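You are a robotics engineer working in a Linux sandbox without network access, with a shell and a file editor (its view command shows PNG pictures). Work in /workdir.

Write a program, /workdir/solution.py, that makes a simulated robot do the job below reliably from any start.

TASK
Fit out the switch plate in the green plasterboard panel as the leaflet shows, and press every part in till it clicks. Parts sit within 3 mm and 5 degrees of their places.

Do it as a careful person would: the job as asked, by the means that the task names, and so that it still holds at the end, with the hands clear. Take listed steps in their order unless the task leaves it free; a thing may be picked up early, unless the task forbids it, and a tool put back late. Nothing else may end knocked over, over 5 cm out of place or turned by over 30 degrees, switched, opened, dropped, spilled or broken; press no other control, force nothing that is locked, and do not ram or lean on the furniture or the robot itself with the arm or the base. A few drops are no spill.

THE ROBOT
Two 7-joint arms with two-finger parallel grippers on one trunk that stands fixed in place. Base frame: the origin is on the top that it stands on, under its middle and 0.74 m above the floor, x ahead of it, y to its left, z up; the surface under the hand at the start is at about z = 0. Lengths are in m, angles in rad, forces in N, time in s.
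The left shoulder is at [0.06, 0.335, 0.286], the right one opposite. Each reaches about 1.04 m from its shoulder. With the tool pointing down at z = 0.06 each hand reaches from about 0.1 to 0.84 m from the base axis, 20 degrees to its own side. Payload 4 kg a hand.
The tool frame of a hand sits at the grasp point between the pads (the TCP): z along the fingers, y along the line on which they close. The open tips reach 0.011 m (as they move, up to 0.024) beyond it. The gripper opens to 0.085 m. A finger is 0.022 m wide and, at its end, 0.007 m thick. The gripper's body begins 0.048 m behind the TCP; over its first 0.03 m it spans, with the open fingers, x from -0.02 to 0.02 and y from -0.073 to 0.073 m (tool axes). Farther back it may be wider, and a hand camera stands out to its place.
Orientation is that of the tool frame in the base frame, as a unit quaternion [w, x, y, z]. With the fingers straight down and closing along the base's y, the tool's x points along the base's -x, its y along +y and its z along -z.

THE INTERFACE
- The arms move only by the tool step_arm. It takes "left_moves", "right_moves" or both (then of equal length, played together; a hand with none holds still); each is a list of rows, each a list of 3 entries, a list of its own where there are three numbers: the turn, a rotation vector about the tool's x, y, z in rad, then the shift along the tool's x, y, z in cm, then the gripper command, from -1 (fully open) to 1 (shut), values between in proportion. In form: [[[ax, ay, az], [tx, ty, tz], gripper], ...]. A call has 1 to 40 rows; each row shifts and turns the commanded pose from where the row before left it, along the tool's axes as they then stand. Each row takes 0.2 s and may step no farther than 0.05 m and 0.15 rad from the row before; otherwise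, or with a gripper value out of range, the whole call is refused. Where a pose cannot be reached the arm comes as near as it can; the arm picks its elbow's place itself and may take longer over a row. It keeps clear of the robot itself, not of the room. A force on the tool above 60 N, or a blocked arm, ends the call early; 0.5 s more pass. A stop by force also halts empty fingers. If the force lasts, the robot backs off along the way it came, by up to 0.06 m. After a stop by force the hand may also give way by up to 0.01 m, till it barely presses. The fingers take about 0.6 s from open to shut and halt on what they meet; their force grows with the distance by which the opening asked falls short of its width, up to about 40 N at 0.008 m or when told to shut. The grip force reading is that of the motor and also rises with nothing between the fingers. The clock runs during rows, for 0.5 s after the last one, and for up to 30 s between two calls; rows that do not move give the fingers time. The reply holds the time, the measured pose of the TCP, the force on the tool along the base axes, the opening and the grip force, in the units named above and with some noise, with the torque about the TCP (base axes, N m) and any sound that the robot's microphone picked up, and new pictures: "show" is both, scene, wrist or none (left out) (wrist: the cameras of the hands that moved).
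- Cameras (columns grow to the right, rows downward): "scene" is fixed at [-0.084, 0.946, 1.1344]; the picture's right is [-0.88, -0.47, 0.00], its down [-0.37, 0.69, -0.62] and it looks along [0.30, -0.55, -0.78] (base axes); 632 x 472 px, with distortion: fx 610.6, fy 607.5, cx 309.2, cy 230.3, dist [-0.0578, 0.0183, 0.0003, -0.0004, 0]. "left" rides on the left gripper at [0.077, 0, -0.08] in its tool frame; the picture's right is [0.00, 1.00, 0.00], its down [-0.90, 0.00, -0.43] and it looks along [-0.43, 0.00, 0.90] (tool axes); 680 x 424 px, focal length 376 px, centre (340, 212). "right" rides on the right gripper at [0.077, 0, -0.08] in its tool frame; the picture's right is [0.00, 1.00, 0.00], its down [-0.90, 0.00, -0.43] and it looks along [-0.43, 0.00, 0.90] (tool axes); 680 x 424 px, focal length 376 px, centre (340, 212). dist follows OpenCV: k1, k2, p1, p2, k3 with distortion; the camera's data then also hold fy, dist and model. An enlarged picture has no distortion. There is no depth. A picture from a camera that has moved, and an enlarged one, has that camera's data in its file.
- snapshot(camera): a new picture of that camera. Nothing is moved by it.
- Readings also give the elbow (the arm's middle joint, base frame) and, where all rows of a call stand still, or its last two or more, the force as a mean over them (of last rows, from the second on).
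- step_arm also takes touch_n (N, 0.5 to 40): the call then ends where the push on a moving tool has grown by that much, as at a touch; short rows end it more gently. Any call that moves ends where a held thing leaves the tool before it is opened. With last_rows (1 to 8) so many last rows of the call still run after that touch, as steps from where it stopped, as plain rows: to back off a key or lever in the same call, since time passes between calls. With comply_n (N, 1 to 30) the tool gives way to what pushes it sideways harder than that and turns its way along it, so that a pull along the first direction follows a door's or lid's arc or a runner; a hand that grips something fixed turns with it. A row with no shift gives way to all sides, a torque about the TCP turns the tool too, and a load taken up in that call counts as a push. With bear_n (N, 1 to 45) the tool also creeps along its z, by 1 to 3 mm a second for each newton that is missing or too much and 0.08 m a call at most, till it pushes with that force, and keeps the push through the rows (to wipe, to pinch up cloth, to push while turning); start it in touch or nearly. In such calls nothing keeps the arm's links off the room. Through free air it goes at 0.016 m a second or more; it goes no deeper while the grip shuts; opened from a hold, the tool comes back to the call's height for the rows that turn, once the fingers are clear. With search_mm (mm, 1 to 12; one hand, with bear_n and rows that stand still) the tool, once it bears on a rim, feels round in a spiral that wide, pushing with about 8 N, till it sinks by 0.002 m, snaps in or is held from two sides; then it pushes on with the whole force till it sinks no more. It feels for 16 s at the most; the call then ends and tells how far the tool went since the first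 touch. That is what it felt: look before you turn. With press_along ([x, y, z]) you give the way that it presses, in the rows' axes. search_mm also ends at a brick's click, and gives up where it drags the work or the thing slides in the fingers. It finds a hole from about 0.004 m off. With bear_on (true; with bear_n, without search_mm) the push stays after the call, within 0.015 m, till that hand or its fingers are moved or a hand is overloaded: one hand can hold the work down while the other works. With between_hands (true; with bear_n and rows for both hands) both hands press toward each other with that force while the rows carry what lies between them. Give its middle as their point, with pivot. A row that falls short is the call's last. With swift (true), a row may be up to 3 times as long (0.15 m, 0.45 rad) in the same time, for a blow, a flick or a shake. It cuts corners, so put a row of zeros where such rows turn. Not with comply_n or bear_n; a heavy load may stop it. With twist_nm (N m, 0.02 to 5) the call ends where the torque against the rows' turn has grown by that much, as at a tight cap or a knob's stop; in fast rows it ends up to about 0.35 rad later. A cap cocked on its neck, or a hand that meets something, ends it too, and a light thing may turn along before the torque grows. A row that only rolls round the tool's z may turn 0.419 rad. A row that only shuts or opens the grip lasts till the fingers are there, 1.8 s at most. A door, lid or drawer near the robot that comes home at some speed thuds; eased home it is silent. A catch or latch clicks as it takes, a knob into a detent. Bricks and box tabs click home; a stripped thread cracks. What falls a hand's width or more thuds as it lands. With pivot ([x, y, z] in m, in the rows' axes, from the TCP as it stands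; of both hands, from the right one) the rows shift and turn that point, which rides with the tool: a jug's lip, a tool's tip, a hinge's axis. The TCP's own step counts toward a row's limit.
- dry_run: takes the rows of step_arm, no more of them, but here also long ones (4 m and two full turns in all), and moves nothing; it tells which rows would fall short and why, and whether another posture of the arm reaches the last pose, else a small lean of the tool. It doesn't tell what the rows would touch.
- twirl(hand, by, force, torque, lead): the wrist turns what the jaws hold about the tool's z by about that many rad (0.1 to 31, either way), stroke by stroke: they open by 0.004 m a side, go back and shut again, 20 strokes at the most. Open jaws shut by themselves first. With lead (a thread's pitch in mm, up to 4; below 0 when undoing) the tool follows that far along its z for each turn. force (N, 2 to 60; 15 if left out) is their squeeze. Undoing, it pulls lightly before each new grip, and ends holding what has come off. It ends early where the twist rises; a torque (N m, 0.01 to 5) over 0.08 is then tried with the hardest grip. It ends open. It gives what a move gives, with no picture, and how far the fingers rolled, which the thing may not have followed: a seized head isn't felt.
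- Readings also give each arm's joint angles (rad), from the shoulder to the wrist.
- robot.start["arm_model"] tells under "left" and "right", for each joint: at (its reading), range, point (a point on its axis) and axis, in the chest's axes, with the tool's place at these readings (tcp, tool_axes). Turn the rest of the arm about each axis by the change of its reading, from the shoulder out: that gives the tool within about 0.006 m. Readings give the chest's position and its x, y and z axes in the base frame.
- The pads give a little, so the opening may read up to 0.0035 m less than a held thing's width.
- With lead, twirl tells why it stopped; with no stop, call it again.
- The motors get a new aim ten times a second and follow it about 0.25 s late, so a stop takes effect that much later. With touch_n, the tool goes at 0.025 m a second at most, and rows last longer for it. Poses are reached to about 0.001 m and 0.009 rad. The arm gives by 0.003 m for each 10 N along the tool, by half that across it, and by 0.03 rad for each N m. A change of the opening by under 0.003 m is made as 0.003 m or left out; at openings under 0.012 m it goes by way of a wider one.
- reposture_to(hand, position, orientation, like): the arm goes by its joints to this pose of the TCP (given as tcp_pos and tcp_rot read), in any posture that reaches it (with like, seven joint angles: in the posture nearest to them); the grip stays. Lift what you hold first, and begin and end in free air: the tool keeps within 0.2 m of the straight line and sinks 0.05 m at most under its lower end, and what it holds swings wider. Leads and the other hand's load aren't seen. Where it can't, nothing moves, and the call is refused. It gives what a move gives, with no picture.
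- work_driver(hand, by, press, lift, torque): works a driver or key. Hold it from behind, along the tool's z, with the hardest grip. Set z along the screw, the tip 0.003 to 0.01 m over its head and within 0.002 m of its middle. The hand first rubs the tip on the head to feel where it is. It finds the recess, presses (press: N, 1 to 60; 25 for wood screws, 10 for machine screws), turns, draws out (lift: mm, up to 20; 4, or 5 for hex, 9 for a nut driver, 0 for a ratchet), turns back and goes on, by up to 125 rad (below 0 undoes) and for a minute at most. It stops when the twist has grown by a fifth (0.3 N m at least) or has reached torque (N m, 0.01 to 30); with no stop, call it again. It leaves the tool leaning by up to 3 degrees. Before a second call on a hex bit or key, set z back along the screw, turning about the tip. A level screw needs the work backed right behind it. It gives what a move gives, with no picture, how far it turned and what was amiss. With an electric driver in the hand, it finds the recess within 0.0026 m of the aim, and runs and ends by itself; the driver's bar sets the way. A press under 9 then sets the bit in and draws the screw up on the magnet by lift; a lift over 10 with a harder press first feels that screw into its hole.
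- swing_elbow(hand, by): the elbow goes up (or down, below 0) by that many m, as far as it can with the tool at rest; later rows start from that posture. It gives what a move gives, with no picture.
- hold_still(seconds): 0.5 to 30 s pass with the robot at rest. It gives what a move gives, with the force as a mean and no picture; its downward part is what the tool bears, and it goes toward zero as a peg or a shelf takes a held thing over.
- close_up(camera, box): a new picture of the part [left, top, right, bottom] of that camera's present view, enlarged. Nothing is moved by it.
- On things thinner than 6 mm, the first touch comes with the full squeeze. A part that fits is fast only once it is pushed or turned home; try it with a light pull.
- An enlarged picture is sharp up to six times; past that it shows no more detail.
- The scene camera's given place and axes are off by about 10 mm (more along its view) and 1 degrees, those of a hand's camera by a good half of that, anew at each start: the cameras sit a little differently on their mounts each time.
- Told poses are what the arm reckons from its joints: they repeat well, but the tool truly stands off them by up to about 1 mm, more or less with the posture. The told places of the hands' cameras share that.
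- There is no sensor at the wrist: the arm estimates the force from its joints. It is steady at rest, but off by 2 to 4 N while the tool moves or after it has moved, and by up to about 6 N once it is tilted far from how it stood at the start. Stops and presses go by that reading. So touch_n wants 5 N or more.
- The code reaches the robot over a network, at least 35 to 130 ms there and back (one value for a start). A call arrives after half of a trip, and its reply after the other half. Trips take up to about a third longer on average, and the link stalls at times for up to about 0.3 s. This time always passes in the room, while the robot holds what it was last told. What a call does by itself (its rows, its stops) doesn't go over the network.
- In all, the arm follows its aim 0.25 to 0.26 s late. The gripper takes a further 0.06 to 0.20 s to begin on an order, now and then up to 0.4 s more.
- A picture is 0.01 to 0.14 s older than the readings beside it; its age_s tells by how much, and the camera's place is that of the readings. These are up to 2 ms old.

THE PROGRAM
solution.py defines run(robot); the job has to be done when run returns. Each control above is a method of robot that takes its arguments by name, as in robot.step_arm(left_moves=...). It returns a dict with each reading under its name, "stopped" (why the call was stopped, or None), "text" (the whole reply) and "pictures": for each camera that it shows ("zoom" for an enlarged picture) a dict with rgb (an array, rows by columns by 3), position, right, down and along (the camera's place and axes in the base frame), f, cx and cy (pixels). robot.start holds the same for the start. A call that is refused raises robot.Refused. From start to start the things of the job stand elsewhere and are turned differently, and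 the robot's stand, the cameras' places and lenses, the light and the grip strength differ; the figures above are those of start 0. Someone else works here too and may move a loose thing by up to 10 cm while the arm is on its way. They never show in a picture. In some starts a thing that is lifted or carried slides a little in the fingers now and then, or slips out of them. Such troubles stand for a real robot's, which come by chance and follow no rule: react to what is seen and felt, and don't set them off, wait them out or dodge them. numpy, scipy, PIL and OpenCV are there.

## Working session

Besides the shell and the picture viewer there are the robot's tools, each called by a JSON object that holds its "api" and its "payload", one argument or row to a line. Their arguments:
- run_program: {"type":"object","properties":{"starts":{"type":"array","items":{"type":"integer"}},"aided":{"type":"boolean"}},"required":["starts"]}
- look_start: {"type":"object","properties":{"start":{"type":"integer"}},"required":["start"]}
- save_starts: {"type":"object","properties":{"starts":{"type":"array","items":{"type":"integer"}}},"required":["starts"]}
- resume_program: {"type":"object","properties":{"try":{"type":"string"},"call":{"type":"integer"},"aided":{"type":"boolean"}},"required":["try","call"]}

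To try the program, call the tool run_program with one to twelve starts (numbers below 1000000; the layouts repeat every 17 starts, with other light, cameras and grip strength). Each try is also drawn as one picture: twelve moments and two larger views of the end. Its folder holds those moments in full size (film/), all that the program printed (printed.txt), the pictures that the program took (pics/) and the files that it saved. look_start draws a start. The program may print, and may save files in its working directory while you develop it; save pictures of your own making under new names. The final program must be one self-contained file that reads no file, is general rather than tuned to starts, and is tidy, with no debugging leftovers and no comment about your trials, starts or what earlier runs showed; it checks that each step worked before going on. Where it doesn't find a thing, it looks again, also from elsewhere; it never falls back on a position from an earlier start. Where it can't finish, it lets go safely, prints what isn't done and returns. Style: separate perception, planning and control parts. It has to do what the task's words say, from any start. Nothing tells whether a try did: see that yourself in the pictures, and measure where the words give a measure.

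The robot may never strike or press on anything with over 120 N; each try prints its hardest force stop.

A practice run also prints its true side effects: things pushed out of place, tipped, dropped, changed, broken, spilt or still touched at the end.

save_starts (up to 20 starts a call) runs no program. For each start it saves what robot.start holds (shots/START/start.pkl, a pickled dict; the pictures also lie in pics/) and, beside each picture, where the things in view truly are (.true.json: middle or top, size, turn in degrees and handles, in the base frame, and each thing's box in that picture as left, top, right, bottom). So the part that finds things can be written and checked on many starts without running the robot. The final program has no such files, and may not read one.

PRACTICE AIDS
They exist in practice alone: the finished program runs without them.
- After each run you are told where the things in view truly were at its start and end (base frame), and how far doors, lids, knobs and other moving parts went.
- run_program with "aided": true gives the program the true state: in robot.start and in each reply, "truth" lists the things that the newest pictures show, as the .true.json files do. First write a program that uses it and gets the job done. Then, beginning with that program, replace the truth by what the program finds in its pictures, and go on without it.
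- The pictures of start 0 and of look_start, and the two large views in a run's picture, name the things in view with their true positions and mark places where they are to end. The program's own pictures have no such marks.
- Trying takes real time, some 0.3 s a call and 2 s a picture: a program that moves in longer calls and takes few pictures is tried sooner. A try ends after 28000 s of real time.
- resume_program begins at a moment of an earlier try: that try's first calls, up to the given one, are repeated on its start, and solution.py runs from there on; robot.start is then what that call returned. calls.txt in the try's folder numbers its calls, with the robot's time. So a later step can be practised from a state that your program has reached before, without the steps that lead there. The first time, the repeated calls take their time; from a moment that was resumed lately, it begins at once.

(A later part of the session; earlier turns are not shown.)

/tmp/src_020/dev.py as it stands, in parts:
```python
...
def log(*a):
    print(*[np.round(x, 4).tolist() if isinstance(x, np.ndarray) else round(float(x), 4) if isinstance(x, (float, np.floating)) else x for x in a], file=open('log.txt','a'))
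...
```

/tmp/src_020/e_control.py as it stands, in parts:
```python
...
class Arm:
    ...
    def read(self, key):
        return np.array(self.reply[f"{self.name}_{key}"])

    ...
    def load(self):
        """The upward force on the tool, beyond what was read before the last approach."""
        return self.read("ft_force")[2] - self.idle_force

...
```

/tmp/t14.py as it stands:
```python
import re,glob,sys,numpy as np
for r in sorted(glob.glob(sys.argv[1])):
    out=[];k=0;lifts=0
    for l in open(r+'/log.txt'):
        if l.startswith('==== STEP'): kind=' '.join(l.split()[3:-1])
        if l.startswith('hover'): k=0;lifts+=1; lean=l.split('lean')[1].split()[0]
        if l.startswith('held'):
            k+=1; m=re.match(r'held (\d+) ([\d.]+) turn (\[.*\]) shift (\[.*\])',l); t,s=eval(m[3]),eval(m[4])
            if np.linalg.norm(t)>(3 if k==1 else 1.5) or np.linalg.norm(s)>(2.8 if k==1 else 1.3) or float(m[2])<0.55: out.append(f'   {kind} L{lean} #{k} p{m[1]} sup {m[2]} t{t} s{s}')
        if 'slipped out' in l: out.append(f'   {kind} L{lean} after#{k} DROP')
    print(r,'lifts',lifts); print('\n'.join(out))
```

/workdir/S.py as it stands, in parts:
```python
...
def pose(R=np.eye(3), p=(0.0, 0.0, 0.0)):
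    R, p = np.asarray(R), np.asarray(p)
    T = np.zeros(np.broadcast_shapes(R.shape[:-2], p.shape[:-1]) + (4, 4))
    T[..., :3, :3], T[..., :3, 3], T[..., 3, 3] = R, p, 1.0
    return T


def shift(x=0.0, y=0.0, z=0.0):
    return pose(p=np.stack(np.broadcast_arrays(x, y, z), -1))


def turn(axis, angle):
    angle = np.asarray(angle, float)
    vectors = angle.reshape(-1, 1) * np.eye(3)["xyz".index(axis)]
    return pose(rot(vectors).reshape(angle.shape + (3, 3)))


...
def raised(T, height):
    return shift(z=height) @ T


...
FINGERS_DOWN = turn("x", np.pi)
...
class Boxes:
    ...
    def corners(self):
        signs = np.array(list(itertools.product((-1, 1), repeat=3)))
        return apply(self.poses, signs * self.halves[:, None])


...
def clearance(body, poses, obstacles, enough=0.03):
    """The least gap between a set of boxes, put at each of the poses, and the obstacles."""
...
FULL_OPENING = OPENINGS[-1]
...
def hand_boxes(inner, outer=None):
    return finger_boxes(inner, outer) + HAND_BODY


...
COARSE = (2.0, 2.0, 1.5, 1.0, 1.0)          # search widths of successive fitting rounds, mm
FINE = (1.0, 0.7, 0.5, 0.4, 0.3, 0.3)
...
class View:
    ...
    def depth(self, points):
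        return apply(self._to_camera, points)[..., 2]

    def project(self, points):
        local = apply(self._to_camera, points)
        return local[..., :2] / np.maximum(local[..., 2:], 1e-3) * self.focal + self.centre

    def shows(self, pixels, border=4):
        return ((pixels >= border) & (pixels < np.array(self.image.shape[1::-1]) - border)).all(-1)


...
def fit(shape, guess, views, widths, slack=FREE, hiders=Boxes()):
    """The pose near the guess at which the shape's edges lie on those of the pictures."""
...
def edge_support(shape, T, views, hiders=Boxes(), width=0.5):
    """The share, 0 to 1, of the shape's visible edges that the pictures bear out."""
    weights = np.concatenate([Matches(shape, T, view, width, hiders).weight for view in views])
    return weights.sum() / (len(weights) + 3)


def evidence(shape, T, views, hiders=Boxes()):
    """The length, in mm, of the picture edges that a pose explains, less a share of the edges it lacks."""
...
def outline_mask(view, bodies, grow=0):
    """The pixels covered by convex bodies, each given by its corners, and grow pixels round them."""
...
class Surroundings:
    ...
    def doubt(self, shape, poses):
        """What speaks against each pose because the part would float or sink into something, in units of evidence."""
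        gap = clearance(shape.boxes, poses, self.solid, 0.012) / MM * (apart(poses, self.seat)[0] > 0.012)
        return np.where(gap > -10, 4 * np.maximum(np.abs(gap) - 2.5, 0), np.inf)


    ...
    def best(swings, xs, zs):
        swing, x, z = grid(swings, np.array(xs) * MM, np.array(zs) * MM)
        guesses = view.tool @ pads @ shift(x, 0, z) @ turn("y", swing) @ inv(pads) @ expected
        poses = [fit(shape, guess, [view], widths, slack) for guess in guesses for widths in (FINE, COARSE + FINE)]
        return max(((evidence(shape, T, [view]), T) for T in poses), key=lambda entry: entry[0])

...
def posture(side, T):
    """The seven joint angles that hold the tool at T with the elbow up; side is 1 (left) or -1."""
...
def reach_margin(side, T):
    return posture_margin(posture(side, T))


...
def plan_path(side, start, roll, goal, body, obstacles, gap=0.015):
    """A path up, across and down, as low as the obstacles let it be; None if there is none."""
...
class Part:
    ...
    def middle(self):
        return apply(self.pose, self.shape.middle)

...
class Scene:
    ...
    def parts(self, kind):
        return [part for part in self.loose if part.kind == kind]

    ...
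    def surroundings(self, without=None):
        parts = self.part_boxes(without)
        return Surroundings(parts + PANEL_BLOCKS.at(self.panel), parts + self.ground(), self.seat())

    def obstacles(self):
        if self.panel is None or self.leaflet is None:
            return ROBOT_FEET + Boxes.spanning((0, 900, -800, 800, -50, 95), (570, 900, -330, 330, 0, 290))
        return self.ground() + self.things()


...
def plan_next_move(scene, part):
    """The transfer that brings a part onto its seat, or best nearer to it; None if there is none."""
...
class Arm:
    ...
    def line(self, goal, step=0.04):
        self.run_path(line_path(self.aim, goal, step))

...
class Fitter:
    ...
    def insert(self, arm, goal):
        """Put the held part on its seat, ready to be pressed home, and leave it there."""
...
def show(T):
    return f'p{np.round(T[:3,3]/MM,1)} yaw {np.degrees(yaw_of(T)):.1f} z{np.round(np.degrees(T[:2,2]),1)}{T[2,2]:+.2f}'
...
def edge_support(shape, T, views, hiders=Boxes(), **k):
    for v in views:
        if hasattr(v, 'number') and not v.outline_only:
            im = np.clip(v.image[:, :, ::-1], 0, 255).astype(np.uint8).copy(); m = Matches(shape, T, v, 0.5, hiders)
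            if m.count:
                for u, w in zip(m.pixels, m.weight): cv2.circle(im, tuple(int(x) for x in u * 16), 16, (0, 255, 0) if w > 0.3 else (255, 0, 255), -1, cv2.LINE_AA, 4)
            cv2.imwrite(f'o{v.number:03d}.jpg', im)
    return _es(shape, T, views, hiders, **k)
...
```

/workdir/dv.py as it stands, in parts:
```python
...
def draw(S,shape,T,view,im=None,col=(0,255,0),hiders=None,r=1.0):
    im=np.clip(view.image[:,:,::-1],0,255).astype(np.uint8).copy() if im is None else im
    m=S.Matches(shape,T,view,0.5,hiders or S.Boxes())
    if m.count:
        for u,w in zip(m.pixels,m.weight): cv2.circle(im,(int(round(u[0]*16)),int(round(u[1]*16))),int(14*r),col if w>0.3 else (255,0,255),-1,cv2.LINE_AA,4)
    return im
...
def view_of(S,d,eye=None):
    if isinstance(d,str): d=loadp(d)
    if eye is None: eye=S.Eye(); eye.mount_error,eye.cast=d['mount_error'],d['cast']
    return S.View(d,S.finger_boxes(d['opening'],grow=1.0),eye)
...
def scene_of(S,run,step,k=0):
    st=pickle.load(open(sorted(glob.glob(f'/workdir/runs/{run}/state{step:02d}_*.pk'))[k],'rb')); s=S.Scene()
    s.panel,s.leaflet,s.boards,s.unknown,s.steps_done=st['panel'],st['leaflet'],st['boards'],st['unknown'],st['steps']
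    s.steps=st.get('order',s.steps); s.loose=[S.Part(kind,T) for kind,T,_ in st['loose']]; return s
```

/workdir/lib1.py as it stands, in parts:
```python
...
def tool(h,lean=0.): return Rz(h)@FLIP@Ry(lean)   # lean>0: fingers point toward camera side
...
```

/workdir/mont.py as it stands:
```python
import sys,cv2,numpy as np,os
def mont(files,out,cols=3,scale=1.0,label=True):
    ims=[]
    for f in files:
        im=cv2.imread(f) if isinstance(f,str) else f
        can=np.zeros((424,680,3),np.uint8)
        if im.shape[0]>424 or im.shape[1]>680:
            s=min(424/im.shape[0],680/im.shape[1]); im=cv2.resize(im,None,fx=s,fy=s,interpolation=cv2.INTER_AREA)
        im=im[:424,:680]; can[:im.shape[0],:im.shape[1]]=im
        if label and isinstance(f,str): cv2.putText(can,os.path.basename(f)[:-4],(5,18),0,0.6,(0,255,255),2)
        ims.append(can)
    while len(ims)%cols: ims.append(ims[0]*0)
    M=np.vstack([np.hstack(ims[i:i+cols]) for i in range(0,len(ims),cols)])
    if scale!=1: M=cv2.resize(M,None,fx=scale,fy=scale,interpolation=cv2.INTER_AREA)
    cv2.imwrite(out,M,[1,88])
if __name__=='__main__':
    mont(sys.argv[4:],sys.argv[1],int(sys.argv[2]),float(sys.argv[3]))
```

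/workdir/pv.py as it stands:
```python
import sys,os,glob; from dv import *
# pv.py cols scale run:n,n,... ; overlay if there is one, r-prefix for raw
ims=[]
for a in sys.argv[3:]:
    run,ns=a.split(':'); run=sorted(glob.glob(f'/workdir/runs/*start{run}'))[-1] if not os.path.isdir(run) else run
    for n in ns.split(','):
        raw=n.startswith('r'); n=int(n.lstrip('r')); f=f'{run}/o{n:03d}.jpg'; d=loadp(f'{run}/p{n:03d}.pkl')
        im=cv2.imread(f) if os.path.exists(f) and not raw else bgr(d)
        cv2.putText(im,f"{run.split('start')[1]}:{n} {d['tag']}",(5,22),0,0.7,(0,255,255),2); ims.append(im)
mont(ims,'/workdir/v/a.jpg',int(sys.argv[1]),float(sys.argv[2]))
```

```bash
cd /workdir && grep -B12 -A22 "slipped" runs/020_start111/log.txt | head -n 48 | cut -c1-230; python3 /tmp/t14.py 'runs/020*'
```

```text
==== STEP 2 switch 404.9
measured switch 70 177 p[494.  312.2  20.3] yaw -122.9 z[-31.6 -47.7]+0.05 0.4
plan left turn 1.3853 p[533.2 428.2  20. ] yaw -105.0 z[-14.8 -55.3]+0.00
hover 72 0.7726 [0.1, -0.8, -0.4] lean 3 w 0.0446 0.005
held 73 0.8561 turn [-0.0, 2.3, 0.3] shift [-1.36, 0.21, 1.34]
held 74 0.8705 turn [-0.0, 0.0, 0.3] shift [-0.03, -0.07, 0.01]
  set down [-0.2, -0.7, -0.8]
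measured switch 75 168 p[533.8 429.5  20.9] yaw -91.5 z[-14.4 -55.4]+0.02 1.5
plan left turn 2.4849 p[535. 435.  34.] yaw 90.0 z[0. 0.]+1.00
hover 77 0.8008 [0.6, 0.2, -0.4] lean 39 w 0.0446 0.005
held 78 0.8534 turn [-0.5, 1.0, 0.2] shift [-1.18, 0.44, 1.83]
    call 289 step_arm 464.2 stopped in row 13 (left hand): the held thing left the tool; the comma 
SETBACK the switch slipped out of the fingers 464.2 p[533.1 421.   76.4] yaw -19.4 z[ 5.2 38.3]-0.74
==== STEP 2 switch 469.8
spot [0.429, 0.0899, 0.072] 83 [] []
spot [0.3592, 0.0799, 0.072] 86 [] []
spot [0.4923, 0.0969, 0.072] 89 [] []
leaflet p[588.  50.   0.] yaw 0.0 z[0. 0.]+1.00
frame front frame 0.5798 p[ 419.3 -332.6   21.7] yaw 0.1 z[ 0.2 -1.4]+1.00
surveyed; missing ['switch'] unknown []
measured switch 103 181 p[236.2 274.6  12. ] yaw 12.3 z[-52.6 -10.7]-0.35 1.1
plan left turn 3.5436 p[505. 398.  20.] yaw -90.0 z[ -0.  -57.3]+0.00
hover 105 0.8841 [-0.2, -0.6, 0.3] lean 20 w 0.0446 0.005
held 106 0.9015 turn [-0.6, -2.5, 0.6] shift [-0.33, -0.72, 0.3]
held 107 0.8771 turn [0.2, 0.1, 0.3] shift [0.04, -0.19, -0.09]
  set down [-0.3, -0.2, -0.7]
SETBACK the left hand did not arrive (it fell short) 616.4 p[505.  401.7  34.6] yaw 91.1 z[ -0.6 -35. ]-0.79
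  reposture left False [-3.061, -1.15, -1.765, 1.532, -1.26, 2.054, -0.229]
==== STEP 2 switch 630.8
spot [0.4268, 0.0905, 0.072] 112 [] []
spot [0.359, 0.0787, 0.072] 115 [] []
spot [0.4913, 0.1003, 0.072] 118 [] []
leaflet p[588.  52.   0.] yaw 0.0 z[0. 0.]+1.00
frame front frame 0.5516 p[ 419.4 -332.5   21.3] yaw 0.0 z[ 0.  -0.4]+1.00
spot [0.5058, 0.4075, 0.018] 132 [('switch', 172, 'p[505.1 400.1  20.6] yaw 90.5 z[  0.5 -57. ]+0.10')] []
runs/020_start100 lifts 23
   support frame L1 #1 p55 sup 0.8275 t[0.2, 0.5, -0.0] s[0.47, 0.95, -2.79]
   socket L1 #1 p64 sup 0.8047 t[0.6, -0.7, -0.2] s[1.17, 0.18, -3.17]
   switch L47 #2 p95 sup 0.8241 t[-0.0, 1.6, 0.3] s[1.21, 0.16, -1.45]
   aerial module L15 #2 p110 sup 0.7215 t[-0.6, -3.4, -0.1] s[-0.04, -0.02, -0.39]
   aerial module L1 #2 p121 sup 0.801 t[0.1, -0.1, 0.0] s[0.63, 0.19, -1.28]
   dimmer L0 #2 p150 sup 0.6728 t[-0.1, 1.5, 0.1] s[-0.14, 0.03, -0.25]
runs/020_start101 lifts 2

runs/020_start102 lifts 21
   switch L25 #2 p75 sup 0.8146 t[0.1, 0.8, 0.2] s[0.76, 0.08, -1.17]
   aerial module L0 #2 p111 sup 0.7962 t[-0.1, -0.2, 0.2] s[0.81, 0.14, -1.47]
   square-hole cover L1 #2 p190 sup 0.8399 t[-0.2, 1.8, -0.2] s[-0.32, 0.13, 0.55]
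runs/020_start103 lifts 0

runs/020_start104 lifts 21
   switch L18 #2 p90 sup 0.7952 t[-0.0, -3.0, -0.0] s[-0.15, -0.01, 0.32]
   dimmer L17 #2 p149 sup 0.7145 t[0.0, 2.1, -0.0] s[-0.58, 0.1, 0.56]
   front frame L4 #2 p209 sup 0.8331 t[1.5, -0.0, 0.1] s[0.02, 0.04, 0.48]
runs/020_start105 lifts 0

runs/020_start106 lifts 23
   switch L36 #2 p95 sup 0.744 t[0.1, 5.1, 0.1] s[1.08, 0.0, -0.18]
   switch L6 #2 p110 sup 0.7184 t[0.3, 3.2, -0.0] s[-0.35, -0.06, 0.6]
   switch L38 #1 p114 sup 0.7727 t[0.3, 1.0, 0.4] s[-1.75, -0.32, 2.75]
   aerial module L27 #1 p129 sup 0.7848 t[0.1, -0.3, -0.1] s[-2.36, 0.03, 2.38]
   square-hole cover L1 #1 p213 sup 0.8638 t[-0.2, -3.1, 0.1] s[-0.67, -0.5, 1.21]
   square-hole cover L1 #2 p215 sup 0.8532 t[-0.2, 1.6, -0.1] s[0.44, -0.0, -0.54]
runs/020_start107 lifts 22
   aerial module L36 #2 p116 sup 0.6958 t[0.3, -0.3, 0.2] s[-0.85, 0.02, 1.35]
   square-hole cover L0 #2 p192 sup 0.826 t[0.4, 1.8, 0.1] s[0.17, 0.1, 0.1]
runs/020_start108 lifts 24
   switch L14 #2 p99 sup 0.7968 t[-0.1, 3.8, -0.2] s[0.12, -0.0, 0.13]
   switch L1 #2 p110 sup 0.777 t[-0.9, -0.3, 0.1] s[0.57, 0.15, -1.91]
   switch L36 #2 p124 sup 0.7779 t[-0.2, -0.3, -0.5] s[-0.74, -0.12, 1.12]
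   data module L3 #2 p154 sup 0.7971 t[-0.0, 3.4, -0.4] s[-0.02, 0.12, -0.16]
   dimmer L38 #2 p174 sup 0.8555 t[0.4, 1.9, 0.1] s[0.11, 0.01, 0.6]
   dimmer cover L0 #2 p230 sup 0.8002 t[-0.0, -1.5, 0.1] s[-0.36, -0.02, 1.79]
runs/020_start109 lifts 23
   switch L26 after#0 DROP
   switch L27 #2 p147 sup 0.7505 t[0.3, 2.1, 0.1] s[-0.38, -0.04, 1.09]
   switch L0 #1 p151 sup 0.7633 t[-0.3, 1.0, 0.2] s[-2.55, -0.11, 2.26]
   data module L1 #1 p181 sup 0.6692 t[-0.4, 0.9, -0.3] s[-2.12, -0.39, 1.93]
   dimmer L0 after#1 DROP
   rocker L1 #2 p214 sup 0.8 t[0.2, -1.5, -0.1] s[-0.17, -0.06, -0.06]
   round-hole cover L1 #1 p232 sup 0.8591 t[-0.1, -4.2, 0.1] s[-1.86, -0.27, 0.65]
   round-hole cover L1 #2 p234 sup 0.7975 t[0.1, 3.2, -0.1] s[0.11, 0.08, 0.03]
   dust stopper L0 after#1 DROP
runs/020_start110 lifts 0

runs/020_start111 lifts 7
   switch L39 after#1 DROP
```

```bash
cd /workdir && export OMP_NUM_THREADS=1 OPENBLAS_NUM_THREADS=1; python3 - <<'E'
from dv import *
for n in range(84,99):
    d=pickle.load(open(f'runs/020_start109/p{n:03d}.pkl','rb')); print(n,d['tag'],end='; ')
E
python3 pv.py 2 0.8 109:r95,r96,106,109
```

```text
84 plate; 85 held; 86 plate; 87 plate; 88 check; 89 check; 90 measure; 91 measure; 92 hover; 93 hover; 94 hover; 95 changes; 96 changes; 97 spot; 98 spot; 
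```

View /workdir/v/a.jpg

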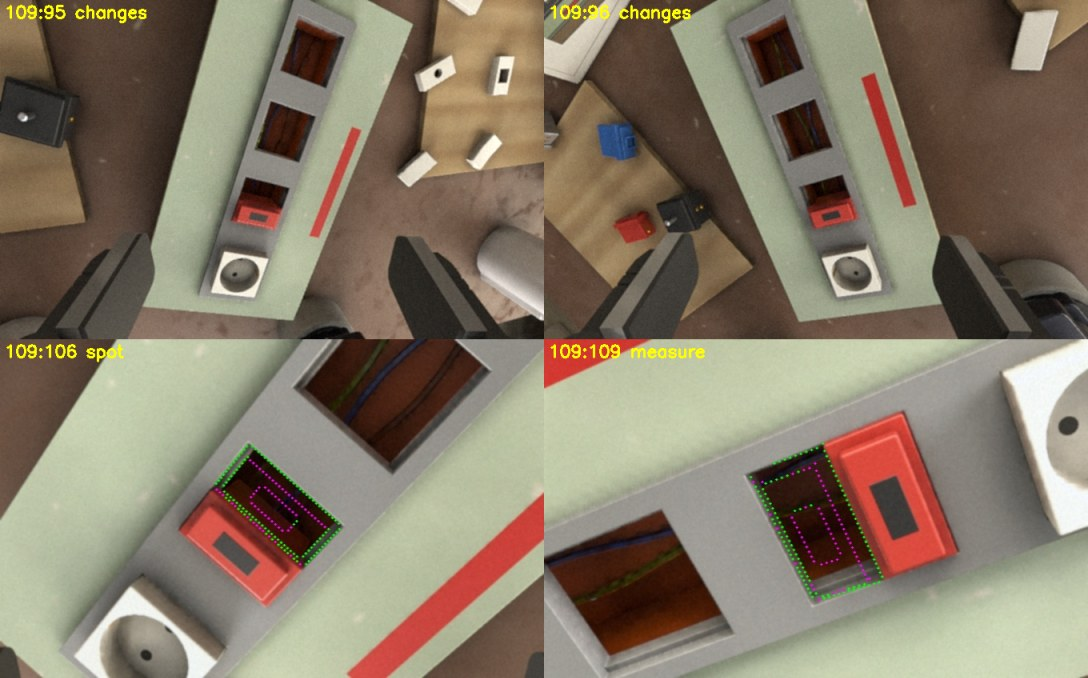

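```bash
cd /workdir && export OMP_NUM_THREADS=1 OPENBLAS_NUM_THREADS=1; cat > /tmp/m2.py <<'E'
import sys; sys.path.insert(0,'/workdir')
import S; from S import *; from dv import *
last=None
for n in range(75,135):
    d=pickle.load(open(f'runs/020_start111/p{n:03d}.pkl','rb'))
    t=[o for o in d['truth'] or [] if 'switch module' in o.get('name','')]
    s=str([o.get('middle') for o in t])
    if n in(78,79,80) or (s!=last and ('0.6' in s or '0.5' in s)): print(n,d['tag'],d['reading']['time_s'],s,np.round(d['aim'][:3,3],3))
    last=s
# postures
import collections
for r in sorted(glob.glob('runs/020*')):
    bad=[]
    for f in sorted(glob.glob(r+'/p*.pkl')):
        d=pickle.load(open(f,'rb')); h=d['hand']; q=np.array(d['reading'][h+'_joint angles']); p=posture(1 if h=='left' else -1,d['aim'])
        e=np.array(d['reading'][h+'_elbow']); 
        if abs(q[2])>1.2 or abs(q[0]-p[0])>1.2: bad.append(int(f[-7:-4]))
    print(r,len(bad),bad[:40])
E
python3 /tmp/m2.py
```

```text
78 held 461.0 [None, None] [0.531 0.421 0.057]
79 held 469.8 [None, None] [0.362 0.09  0.315]
80 held 471.9 [None, None] [0.362 0.091 0.314]
runs/020_start100 12 [13, 69, 83, 84, 85, 86, 93, 94, 130, 131, 132, 210]
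runs/020_start101 45 [1, 11, 12, 14, 15, 16, 17, 18, 19, 20, 21, 22, 23, 24, 25, 26, 27, 28, 29, 30, 31, 32, 33, 34, 35, 37, 38, 39, 40, 41, 42, 43, 45, 46, 47, 48, 49, 57, 58, 60]
runs/020_start102 34 [59, 60, 76, 83, 84, 85, 86, 87, 90, 91, 92, 100, 101, 102, 113, 114, 115, 116, 117, 125, 126, 127, 137, 140, 143, 144, 145, 146, 147, 154, 156, 204, 205, 206]
runs/020_start103 0 []
runs/020_start104 20 [58, 59, 60, 75, 76, 77, 83, 84, 85, 86, 87, 95, 96, 97, 98, 99, 104, 105, 134, 135]
runs/020_start105 2 [13, 15]
runs/020_start106 16 [42, 58, 59, 61, 71, 89, 90, 138, 139, 140, 141, 150, 151, 152, 153, 154]
runs/020_start107 0 []
runs/020_start108 54 [39, 41, 42, 70, 92, 93, 94, 95, 96, 104, 105, 106, 109, 110, 111, 112, 113, 114, 115, 116, 117, 118, 119, 120, 121, 124, 125, 126, 133, 134, 136, 139, 140, 141, 144, 145, 146, 147, 148, 149]
runs/020_start109 78 [38, 39, 40, 41, 42, 43, 44, 45, 46, 47, 48, 49, 50, 79, 80, 81, 84, 85, 86, 88, 91, 93, 94, 95, 96, 97, 98, 99, 100, 101, 102, 103, 104, 105, 106, 107, 108, 109, 110, 111]
runs/020_start110 2 [13, 41]
runs/020_start111 28 [12, 68, 88, 90, 102, 103, 104, 105, 106, 107, 117, 148, 150, 151, 153, 307, 308, 309, 310, 378, 379, 380, 381, 424, 508, 509, 510, 511]
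```

```bash
cd /workdir && export OMP_NUM_THREADS=1 OPENBLAS_NUM_THREADS=1; cat > /tmp/m3.py <<'E'
import sys; sys.path.insert(0,'/workdir')
import S; from S import *; from dv import *
for run,step,kind in (('020_start101',2,'switch'),('020_start104',4,'aerial module')):
    sc=scene_of(S,run,step); p=min(sc.parts(kind),key=lambda p:p.middle()[0])
    t=plan_next_move(sc,p); tool=t.source@t.grasp.poses; goal=tool@shift(z=-0.04)
    print(t.purpose,t.cost,show(tool),np.round(posture(1,goal),2),reach_margin(1,goal))
    start=shift(0.4,0.25,0.28)@FINGERS_DOWN; body=hand_boxes(float(t.grasp.openings),FULL_OPENING); obs=sc.obstacles()
    print('ends clearance',clearance(body,np.array([start,goal]),obs))
    for h in np.arange(0,0.25,0.02): print(round(h,2),np.round(posture(1,raised(goal,h)),2),round(float(reach_margin(1,raised(goal,h))),2),clearance(body,raised(goal,h)[None],obs))
    print(plan_path(1,start,posture(1,start)[6],goal,body,obs) is None)
E
python3 /tmp/m3.py
```

```text
turn 3.980944282235936 p[197.1 306.3  32.2] yaw -126.9 z[ -3.3 -47.7]-0.55 [-1.03  0.93  0.    2.31 -0.5   0.9  -2.74] 0.3095163848623157
ends clearance [0.03       0.01715934]
0.0 [-1.03  0.93  0.    2.31 -0.5   0.9  -2.74] 0.31 [0.01715934]
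0.02 [-1.03  0.87  0.    2.32 -0.49  0.95 -2.77] 0.28 [0.01715934]
0.04 [-1.03  0.8   0.    2.33 -0.47  1.   -2.81] 0.24 [0.01715934]
0.06 [-1.03  0.74  0.    2.33 -0.45  1.06 -2.84] 0.21 [0.01715934]
0.08 [-1.03  0.67  0.    2.33 -0.44  1.12 -2.87] 0.18 [0.01715934]
0.1 [-1.03  0.61  0.    2.32 -0.42  1.18 -2.9 ] 0.15 [0.01715934]
0.12 [-1.03  0.54  0.    2.31 -0.41  1.25 -2.93] 0.12 [0.01715934]
0.14 [-1.03  0.48  0.    2.3  -0.4   1.32 -2.96] 0.09 [0.01715934]
0.16 [-1.03  0.42  0.    2.28 -0.4   1.39 -2.99] 0.06 [0.01715934]
0.18 [-1.03  0.37  0.    2.26 -0.39  1.46 -3.02] 0.03 [0.01715934]
0.2 [-1.03  0.32  0.    2.24 -0.39  1.53 -3.05] -0.0 [0.01715934]
0.22 [-1.03  0.27  0.    2.21 -0.39  1.6  -3.08] -0.03 [0.01715934]
0.24 [-1.03  0.22  0.    2.18 -0.39  1.67 -3.11] -0.06 [0.01715934]
True
turn 2.3449997525860984 p[265.7 370.8  36. ] yaw -35.7 z[-18.7  13.6]-0.92 [ 0.15  0.53 -0.    2.25  0.28  0.75  0.24] 0.6036398232440273
ends clearance [0.03       0.02220568]
0.0 [ 0.15  0.53 -0.    2.25  0.28  0.75  0.24] 0.6 [0.02220568]
0.02 [ 0.15  0.47 -0.    2.24  0.26  0.82  0.27] 0.67 [0.03]
0.04 [ 0.15  0.42 -0.    2.22  0.24  0.89  0.29] 0.74 [0.03]
0.06 [ 0.15  0.37 -0.    2.2   0.23  0.96  0.31] 0.81 [0.03]
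0.08 [ 0.15  0.32 -0.    2.17  0.22  1.04  0.33] 0.89 [0.03]
0.1 [ 0.15  0.27 -0.    2.14  0.21  1.11  0.35] 0.93 [0.03]
0.12 [ 0.15  0.23 -0.    2.11  0.2   1.18  0.36] 0.86 [0.03]
0.14 [ 0.15  0.2  -0.    2.07  0.2   1.25  0.38] 0.79 [0.03]
0.16 [ 0.15  0.16 -0.    2.04  0.19  1.32  0.39] 0.72 [0.03]
0.18 [ 0.15  0.13 -0.    2.    0.19  1.39  0.41] 0.65 [0.03]
0.2 [ 0.15  0.11 -0.    1.95  0.19  1.45  0.42] 0.59 [0.03]
0.22 [ 0.15  0.09 -0.    1.91  0.19  1.52  0.43] 0.52 [0.03]
0.24 [ 0.15  0.07 -0.    1.86  0.19  1.58  0.45] 0.46 [0.03]
False
```

```bash
cd /workdir && export OMP_NUM_THREADS=1 OPENBLAS_NUM_THREADS=1; cat > /tmp/m2.py <<'E'
import sys; sys.path.insert(0,'/workdir')
import S; from S import *; from dv import *
d=pickle.load(open(f'runs/020_start111/p078.pkl','rb')); print(str(d['truth'])[:400])
for n in range(78,135):
    d=pickle.load(open(f'runs/020_start111/p{n:03d}.pkl','rb'))
    t=[o for o in d['truth'] or [] if 'switch module' in str(o)]
    s=[{k:v for k,v in o.items() if 'midd' in k} for o in t]
    s=[x for x in s if any(v[0]>0.52 for v in x.values())]
    if s: print(n,d['tag'],d['reading']['time_s'],s)
st=pickle.load(open(glob.glob('shots/*/start.pkl')[0],'rb')); m=st['arm_model']['left']; print(str(m)[:1200])
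E
python3 /tmp/m2.py | cut -c1-1300 | head -n 14; python3 pv.py 3 0.6 111:r78,r99,r100
```

```text
[{'name': 'plasterboard panel', 'centre': [0.397, 0.08, 0.03], 'size': [0.33, 0.17, 0.06], 'yaw': 8.0, 'tilt': 0, 'foot_top_z': [0.0, 0.06]}, {'name': 'support frame', 'centre': [0.397, 0.08, 0.06], 'size': [0.286, 0.06, 0.011], 'yaw': -172.0, 'tilt': 0, 'foot_top_z': [0.054, 0.065]}, {'name': 'socket module', 'centre': [0.292, 0.066, 0.056], 'size': [0.045, 0.045, 0.041], 'yaw': 8.0, 'tilt': 0, '
{'at': [0.26721, 0.38607, -0.40631, 1.39696, 0.15219, 1.38928, 2.46737], 'range': [[-3.05433, 3.05433], [-2.19911, 2.19911], [-3.05433, 3.05433], [0.03491, 2.53073], [-3.05433, 3.05433], [-2.04204, 2.04204], [-3.05433, 3.05433]], 'point': [[0.06, 0.33, -0.1283], [0.0614, 0.3352, 0.0], [0.1395, 0.3204, 0.1949], [0.2121, 0.2945, 0.3908], [0.3685, 0.1615, 0.3541], [0.4498, 0.0963, 0.335], [0.4497, 0.0962, 0.1675]], 'axis': [[0.0, 0.0, -1.0], [0.2641, 0.9645, 0.0], [0.3632, -0.0995, 0.9264], [0.5957, 0.7893, -0.1488], [0.7684, -0.614, -0.1806], [0.6243, 0.7812, 0.0002], [0.0001, 0.0002, -1.0]], 'slides': [False, False, False, False, False, False, False], 'tcp': [0.4497, 0.0962, 0.0255], 'tool_axes': [[-1.0, -0.0001, -0.0001], [-0.0001, 1.0, 0.0002], [0.0001, 0.0002, -1.0]]}
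```

View /workdir/v/a.jpg

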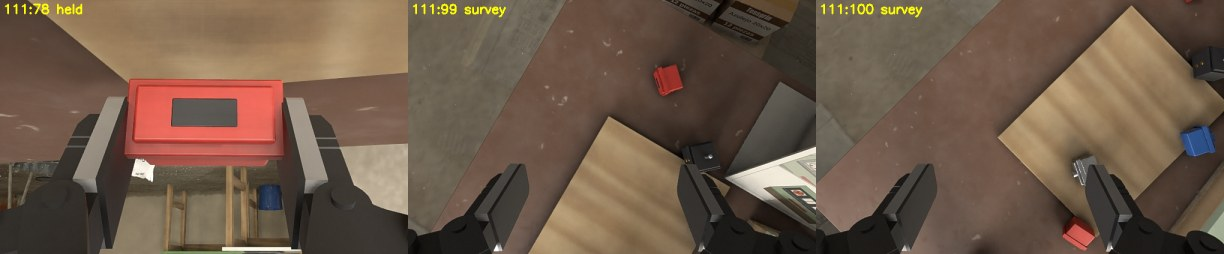

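```bash
cd /workdir && export OMP_NUM_THREADS=1 OPENBLAS_NUM_THREADS=1; cat > /tmp/m4.py <<'E'
import sys; sys.path.insert(0,'/workdir')
import S; from S import *; from dv import *
ims=[]
for s in (111,100,102,104,106,109):
    run=f'runs/020_start{s}'; vs=[]
    for f in sorted(glob.glob(run+'/p*.pkl'))[:30]:
        d=pickle.load(open(f,'rb'))
        if d['tag']=='survey': vs.append(view_of(S,f))
    X,Y=np.meshgrid(np.arange(1.0,-0.15,-0.003),np.arange(0.85,-0.85,-0.003),indexing='ij'); P=np.stack([X,Y,0*X],-1).reshape(-1,3)
    out=np.zeros((len(P),3)); best=np.full(len(P),9.)
    for v in vs:
        px=v.project(P); ok=v.shows(px)&(v.depth(P)>0); i=np.flatnonzero(ok); c,r=np.int32(px[i]+.5).T
        free=~outline_mask(v,v.fingers.corners(),2)[r,c]; dist=np.linalg.norm(P[i,:2]-v.origin[:2],axis=1); use=free&(dist<best[i])
        out[i[use]]=v.image[r[use],c[use]]; best[i[use]]=dist[use]
    im=out.reshape(*X.shape,3)[:,:,::-1].clip(0,255).astype(np.uint8).copy()
    for x in (0,0.6,0.7,0.8): cv2.line(im,(0,int((1-x)/.003)),(30,int((1-x)/.003)),(0,255,255)); cv2.putText(im,str(x),(30,int((1-x)/.003)),0,.4,(0,255,255))
    for y in (-.7,-.6,0,.6,.7): cv2.line(im,(int((.85-y)/.003),0),(int((.85-y)/.003),20),(0,255,255))
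    ims.append(im)
mont(ims,'/workdir/v/a.jpg',3,0.9)
E
python3 /tmp/m4.py
```

```text
(no output)
```

View /workdir/v/a.jpg

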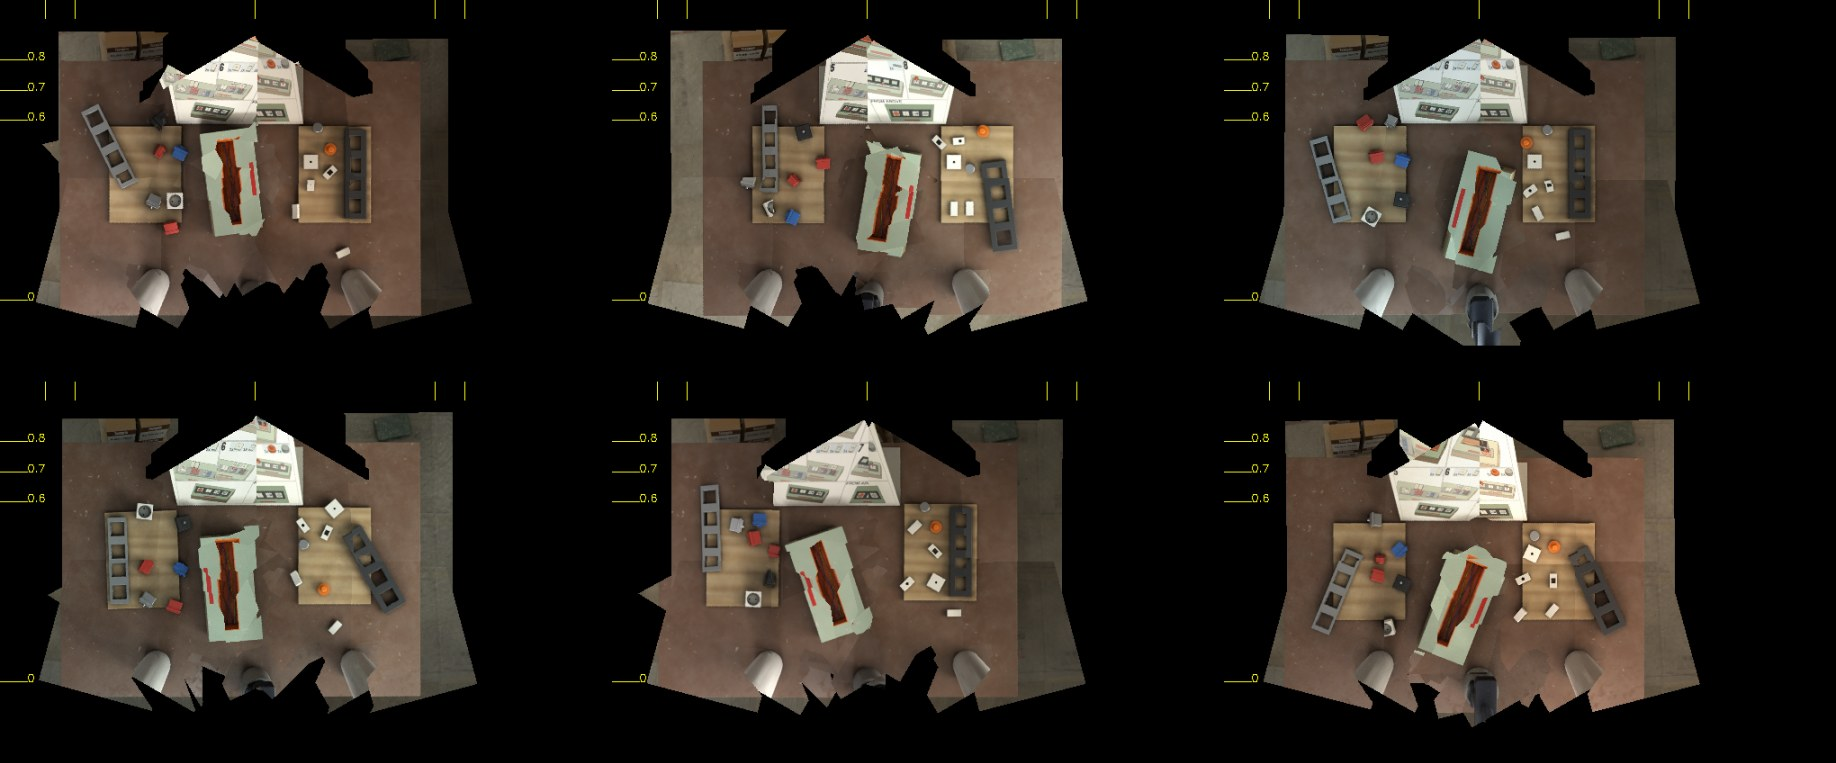

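```bash
cd /workdir && export OMP_NUM_THREADS=1 OPENBLAS_NUM_THREADS=1; cat > /tmp/m5.py <<'E'
import sys; sys.path.insert(0,'/workdir')
import pickle,glob,numpy as np
hi=np.array([3.054,2.199,3.054,2.53,3.054,2.042,3.054])
for r in sorted(glob.glob(sys.argv[1])):
    Q=[];N=[]
    for f in sorted(glob.glob(r+'/p*.pkl')):
        d=pickle.load(open(f,'rb')); h=d['hand']; Q.append(d['reading'][h+'_joint angles']); N.append(int(f[-7:-4]))
    Q=np.array(Q);N=np.array(N)
    print(r[-12:],len(Q),'max',np.round(np.abs(Q).max(0),2),'q2<-.3',(Q[:,1]<-.3).sum(),'|q1|>2',N[np.abs(Q[:,0])>2][:14],'|q3|>2.3',(np.abs(Q[:,2])>2.3).sum(),'reposture',open(r+'/log.txt').read().count('reposture'))
E
python3 /tmp/m5.py 'runs/020*'; python3 /tmp/m5.py 'runs/019*'
```

```text
020_start100 238 max [1.83 1.48 1.48 2.46 0.98 1.94 2.66] q2<-.3 1 |q1|>2 [] |q3|>2.3 0 reposture 0
020_start101 133 max [2.77 1.31 2.69 2.4  0.98 1.74 2.86] q2<-.3 44 |q1|>2 [ 1 19 25 26 28 31 32 35] |q3|>2.3 12 reposture 13
020_start102 233 max [1.66 1.59 2.03 2.39 1.34 1.72 2.69] q2<-.3 0 |q1|>2 [] |q3|>2.3 0 reposture 0
020_start103 29 max [1.32 0.92 1.14 2.3  0.78 1.74 2.85] q2<-.3 0 |q1|>2 [] |q3|>2.3 0 reposture 0
020_start104 232 max [1.49 1.59 1.75 2.41 1.39 1.88 2.79] q2<-.3 2 |q1|>2 [] |q3|>2.3 0 reposture 1
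020_start105 45 max [1.8  1.12 1.33 2.32 0.92 1.97 2.66] q2<-.3 1 |q1|>2 [] |q3|>2.3 0 reposture 0
020_start106 258 max [1.82 1.56 1.9  2.37 1.19 1.78 2.76] q2<-.3 11 |q1|>2 [] |q3|>2.3 0 reposture 0
020_start107 235 max [1.63 1.26 1.18 2.41 0.96 1.82 2.6 ] q2<-.3 0 |q1|>2 [] |q3|>2.3 0 reposture 0
020_start108 280 max [1.68 1.86 2.05 2.4  1.27 1.9  2.74] q2<-.3 13 |q1|>2 [] |q3|>2.3 0 reposture 0
020_start109 312 max [2.42 1.71 2.69 2.4  1.25 1.77 2.75] q2<-.3 31 |q1|>2 [101 110 113 119 217 218 282] |q3|>2.3 26 reposture 0
020_start110 41 max [1.4  0.89 1.27 2.35 1.05 1.72 2.81] q2<-.3 1 |q1|>2 [] |q3|>2.3 0 reposture 0
020_start111 538 max [3.06 1.4  2.46 2.41 1.85 2.05 2.74] q2<-.3 103 |q1|>2 [104 105 106 107] |q3|>2.3 2 reposture 1
/019_start35 364 max [2.76 1.58 2.73 2.4  1.82 1.72 2.94] q2<-.3 41 |q1|>2 [176 177 178 179 180 181 182 217] |q3|>2.3 11 reposture 2
/019_start38 241 max [1.59 1.58 2.35 2.4  1.14 1.87 2.71] q2<-.3 2 |q1|>2 [] |q3|>2.3 1 reposture 0
/019_start54 833 max [2.36 1.79 2.25 2.45 1.79 2.   2.94] q2<-.3 63 |q1|>2 [623 624] |q3|>2.3 0 reposture 4
/019_start57 751 max [1.72 1.63 1.8  2.47 1.19 1.9  2.83] q2<-.3 76 |q1|>2 [] |q3|>2.3 0 reposture 2
/019_start61 394 max [2.11 1.63 2.64 2.41 1.11 1.78 2.82] q2<-.3 86 |q1|>2 [207 212 213 217 218 343 349 354] |q3|>2.3 12 reposture 1
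/019_start65 257 max [1.58 1.34 1.4  2.42 1.07 1.83 2.7 ] q2<-.3 5 |q1|>2 [] |q3|>2.3 0 reposture 0
```

```bash
cd /workdir && grep -B5 -A14 "no hold" runs/020_start100/log.txt | cut -c1-200; for s in 106 108; do echo == $s; grep -B4 -A9 "no longer" runs/020_start$s/log.txt | cut -c1-170; done; echo == 109; grep -A12 "dimmer slipped\|stopper slipped" runs/020_start109/log.txt | cut -c1-170
```

```text
==== STEP 6 dimmer 952.1
measured dimmer 141 142 p[557.2 211.2  34.8] yaw -74.3 z[0.7 0.4]+1.00 0.8
plan left seat 3.1591 p[442.7 -83.3  60.2] yaw 170.6 z[ 0. -0.]+1.00
hover 143 0.7198 [-0.2, -0.4, -0.5] lean 1 w 0.0446 0.005
  failed grip False 0.0387 [0.4427, 0.112, -3.8964]
SETBACK the fingers got no hold of the dimmer 978.4 p[557.5 210.9  95.3] yaw 15.9 z[-0.6 -0.5]-1.00
==== STEP 6 dimmer 984.3
measured dimmer 145 179 p[557.6 211.4  34.6] yaw -74.2 z[-0.4 -0.1]+1.00 0.5
plan left seat 3.2945 p[442.5 -83.9  60.3] yaw -9.4 z[0. 0.]+1.00
hover 147 0.6813 [0.6, 0.3, -0.4] lean 0 w 0.0446 0.005
held 148 0.6591 turn [0.6, -0.5, 0.1] shift [0.8, -0.27, -1.49]
plate 149 0.7965 [0.87, -1.0, 0.04] 0.0943
held 150 0.6728 turn [-0.1, 1.5, 0.1] shift [-0.14, 0.03, -0.25]
plate 151 0.7818 [-0.11, -0.15, -0.06] -0.0161
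  touch [0.52, -0.41, 3.34] 0.6
  pushed [0.61, -0.4, 3.14] 8.7
plate 152 0.8462 [-0.14, 0.31, 0.01] -0.0451
    call 647 step_arm 1042.7  snap
  press left from 0.5 to -0.6 load 23 ['snap']
CHECK dimmer 153 0.6535 p[-0.4 -0.3  0.6] yaw -0.1 z[ 1.2 -0.9]+1.00
== 106
==== STEP 1 socket 351.2
measured socket 60 256 p[275.4 387.9  34. ] yaw 87.3 z[ 0.4 -0.1]+1.00 0.6
plan left seat 2.4296 p[436.7 165.7  59.8] yaw 18.7 z[0. 0.]+1.00
hover 62 0.0376 [0.3, -0.1, -0.0] lean 10 w 0.0446 0.005
SETBACK the socket is no longer where it was 370.3 p[286.6 387.3 103.3] yaw -2.7 z[-10.3   0.6]-0.98
==== STEP 1 socket 375.1
leaflet p[588. 100.   0.] yaw 0.0 z[0. 0.]+1.00
frame front frame 0.581 p[ 431. -312.   21.] yaw -0.2 z[ 0.1 -0.6]+1.00
spot [0.3114, 0.472, 0.018] 78 [('socket', 246, 'p[315.3 468.9  34.2] yaw 88.9 z[-0.6 -0.3]+1.00')] []
surveyed; missing [] unknown []
measured socket 81 271 p[315.1 468.8  34.2] yaw 89.0 z[ 0.1 -0.6]+1.00 0.2
plan left seat 1.9291 p[436.2 165.7  60.3] yaw -161.3 z[0. 0.]+1.00
hover 83 0.8463 [-0.2, -0.0, -0.5] lean 1 w 0.0446 0.005
held 84 0.843 turn [-0.4, -0.2, -0.2] shift [0.12, 1.04, 1.16]
== 108
==== STEP 1 socket 366.9
measured socket 61 291 p[265.2 359.1  33.8] yaw -89.9 z[-0.3 -0.5]+1.00 0.5
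plan left seat 2.7685 p[226.4  77.3  60. ] yaw 12.6 z[0. 0.]+1.00
hover 63 0.1009 [0.6, 0.0, -0.0] lean 10 w 0.0446 0.005
SETBACK the socket is no longer where it was 389.0 p[278.8 358.5 103.7] yaw 0.2 z[-9.7  0.5]-0.99
==== STEP 1 socket 393.9
spot [0.2425, 0.0839, 0.072] 68 [] []
leaflet p[540.  50.   0.] yaw 0.0 z[0. 0.]+1.00
frame front frame 0.4786 p[ 353.6 -360.5   20.3] yaw 9.5 z[-0.3 -0.8]+1.00
spot [0.3278, 0.3638, 0.018] 82 [('socket', 300, 'p[327.2 363.5  34.1] yaw 91.7 z[-0.2 -0.2]+1.00')] []
surveyed; missing [] unknown []
measured socket 85 310 p[327.1 363.6  34.1] yaw -88.3 z[-0.4 -0.3]+1.00 0.2
plan left seat 2.0515 p[226.8  77.2  60.3] yaw 12.6 z[0. 0.]+1.00
hover 87 0.8643 [-0.3, -0.1, -0.1] lean 0 w 0.0446 0.005
--
  press right from 0.3 to 0.2 load 29 ['snap']
CHECK dimmer cover 233 0.746 p[-0.1 -0.2  0. ] yaw 0.2 z[-0.3  0.7]+1.00
==== STEP 12 front frame 1500.0
not measured front frame 235
SETBACK the front frame is no longer where it was 1509.7 p[ 350.7 -260.7  184.9] yaw -59.9 z[  6.6 -39.9]-0.71
==== STEP 12 front frame 1517.1
frame on plate 239 0.2457 p[552.8  97.6  91.6] yaw 82.6 z[-44.8   1.6]+0.62
leaflet p[540.  50.   0.] yaw 0.0 z[0. 0.]+1.00
frame front frame 0.4349 p[ 352.9 -360.2   20.3] yaw 9.2 z[ 0.5 -3.7]+1.00
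surveyed; missing [] unknown []
measured front frame 252 383 p[ 353.3 -360.5   20.6] yaw 9.3 z[-0.  0.]+1.00 0.9
plan right seat 2.3608 p[330.7 100.5  73. ] yaw -167.4 z[0. 0.]+1.00
hover 254 0.7651 [-0.6, -0.0, 0.4] lean 10 w 0.08 0.005
held 255 0.7717 turn [0.5, -0.5, -0.5] shift [-0.73, 0.06, -0.96]
== 109
SETBACK the dimmer slipped out of the fingers 1240.0 p[362.9  24.8 142.3] yaw -21.6 z[-0.6  0.6]-1.00
==== STEP 6 dimmer 1244.3
spot [0.3683, 0.0259, 0.072] 196 [('dimmer', 145, 'p[367.6  24.1  76.8] yaw 158.8 z[23.4 -9. ]+0.90')] []
measured dimmer 199 171 p[367.6  23.8  76.6] yaw 159.1 z[23.3 -9.3]+0.90 0.4
plan left seat 3.3333 p[361.9  26.5  60.3] yaw -21.3 z[0. 0.]+1.00
hover 201 0.714 [-0.6, -0.1, 0.0] lean 26 w 0.0446 0.005
held 202 0.6253 turn [-0.4, 0.8, 0.0] shift [-0.81, 0.26, 0.77]
plate 203 0.7926 [-0.19, -0.59, 0.09] 0.0597
held 204 0.6817 turn [-0.1, 1.3, -0.2] shift [-0.41, 0.06, 0.33]
plate 205 0.7814 [0.05, 0.06, -0.37] -0.0011
  touch [-0.82, -0.4, 1.49] 2.4
  pushed [-0.61, -0.48, 1.19] 10.8
plate 206 0.8048 [-0.07, -0.04, -0.05] -0.0183
--
SETBACK the dust stopper slipped out of the fingers 1769.5 p[ 357.5 -130.8  123. ] yaw 40.6 z[ 0.4 -0.1]-1.00
==== STEP 13 dust stopper 1773.8
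spot [0.0896, 0.0648, 0.072] 276 [] []
leaflet p[538.  52.   0.] yaw 0.0 z[0. 0.]+1.00
spot [0.3995, -0.1791, 0.018] 290 [('dust stopper', 94, 'p[ 399.7 -179.4   10. ] yaw -160.4 z[ 0.1 -0. ]+1.00')] []
surveyed; missing [] unknown []
measured dust stopper 293 93 p[ 399.6 -179.4   10. ] yaw -173.2 z[ 0.1 -0.3]+1.00 0.1
plan right seat 1.7753 p[163.7 103.4  61.3] yaw -111.2 z[0. 0.]+1.00
hover 295 0.8594 [-0.1, 0.1, -0.0] lean 0 w 0.0159 0.005
held 296 0.831 turn [0.3, 0.2, -0.0] shift [-0.96, 0.09, 1.02]
plate 297 0.7618 [0.17, -1.01, -0.15] 0.1227
held 298 0.8591 turn [0.1, 0.1, -0.0] shift [0.15, -0.02, -0.15]
plate 299 0.7827 [-0.14, 0.04, 0.28] 0.0694
```

```bash
cd /workdir && export OMP_NUM_THREADS=1 OPENBLAS_NUM_THREADS=1; grep -h "^frame front\|measured front" runs/020_start1*/log.txt | cut -c1-100 | awk '{printf "%s ", ($1=="frame"? $4 : "M"$5)}'; echo; cat > /tmp/m6.py <<'E'
import sys; sys.path.insert(0,'/workdir')
import S; from S import *; from dv import *
run='020_start108'; sc=scene_of(S,run,12); vs=V(S,run,235,236); p=sc.parts('front frame')[0]; su=sc.surroundings(p)
print(show(p.pose)); ims=[]
for g in (p.pose,p.pose@turn('x',-.1),p.pose@turn('x',.1)):
    T=fit(p.shape,g,vs,COARSE[1:]+FINE[1:],hiders=su.hiders); print(show(T),evidence(p.shape,T,vs,su.hiders),su.doubt(p.shape,T[None]),edge_support(p.shape,T,vs,su.hiders))
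    if not ims: ims=[draw(S,p.shape,T,v,hiders=su.hiders) for v in vs]
mont(ims,'/workdir/v/a.jpg',2,1.0)
E
python3 /tmp/m6.py
```

```text
0.5299 M490 0.7377 0.6875 0.6344 0.6607 0.5136 M548 0.7323 0.596 M546 0.6512 0.5534 0.581 M492 0.7262 M770 0.4356 0.4786 M235 0.4349 M383 0.7194 0.7107 M669 0.6422 0.5794 0.5798 0.5516 0.5695 0.5648 0.5753 0.6054 0.5507 0.5573 0.587 0.5771 0.6082 0.5542 0.5592 0.5664 0.5482 0.5903 0.5726 
p[ 353.6 -360.5   20.3] yaw 9.5 z[-0.3 -0.8]+1.00
p[ 353.1 -360.4   20.5] yaw 9.2 z[ 0.2 -1.3]+1.00 325.5833524421103 [0.] 0.4521253165516461
p[ 353.1 -360.4   20.5] yaw 9.2 z[ 0.2 -1.3]+1.00 326.4757423957624 [0.] 0.4524432002544015
p[ 353.1 -360.4   20.5] yaw 9.2 z[ 0.2 -1.3]+1.00 325.3635867573801 [0.] 0.4519939392104237
```

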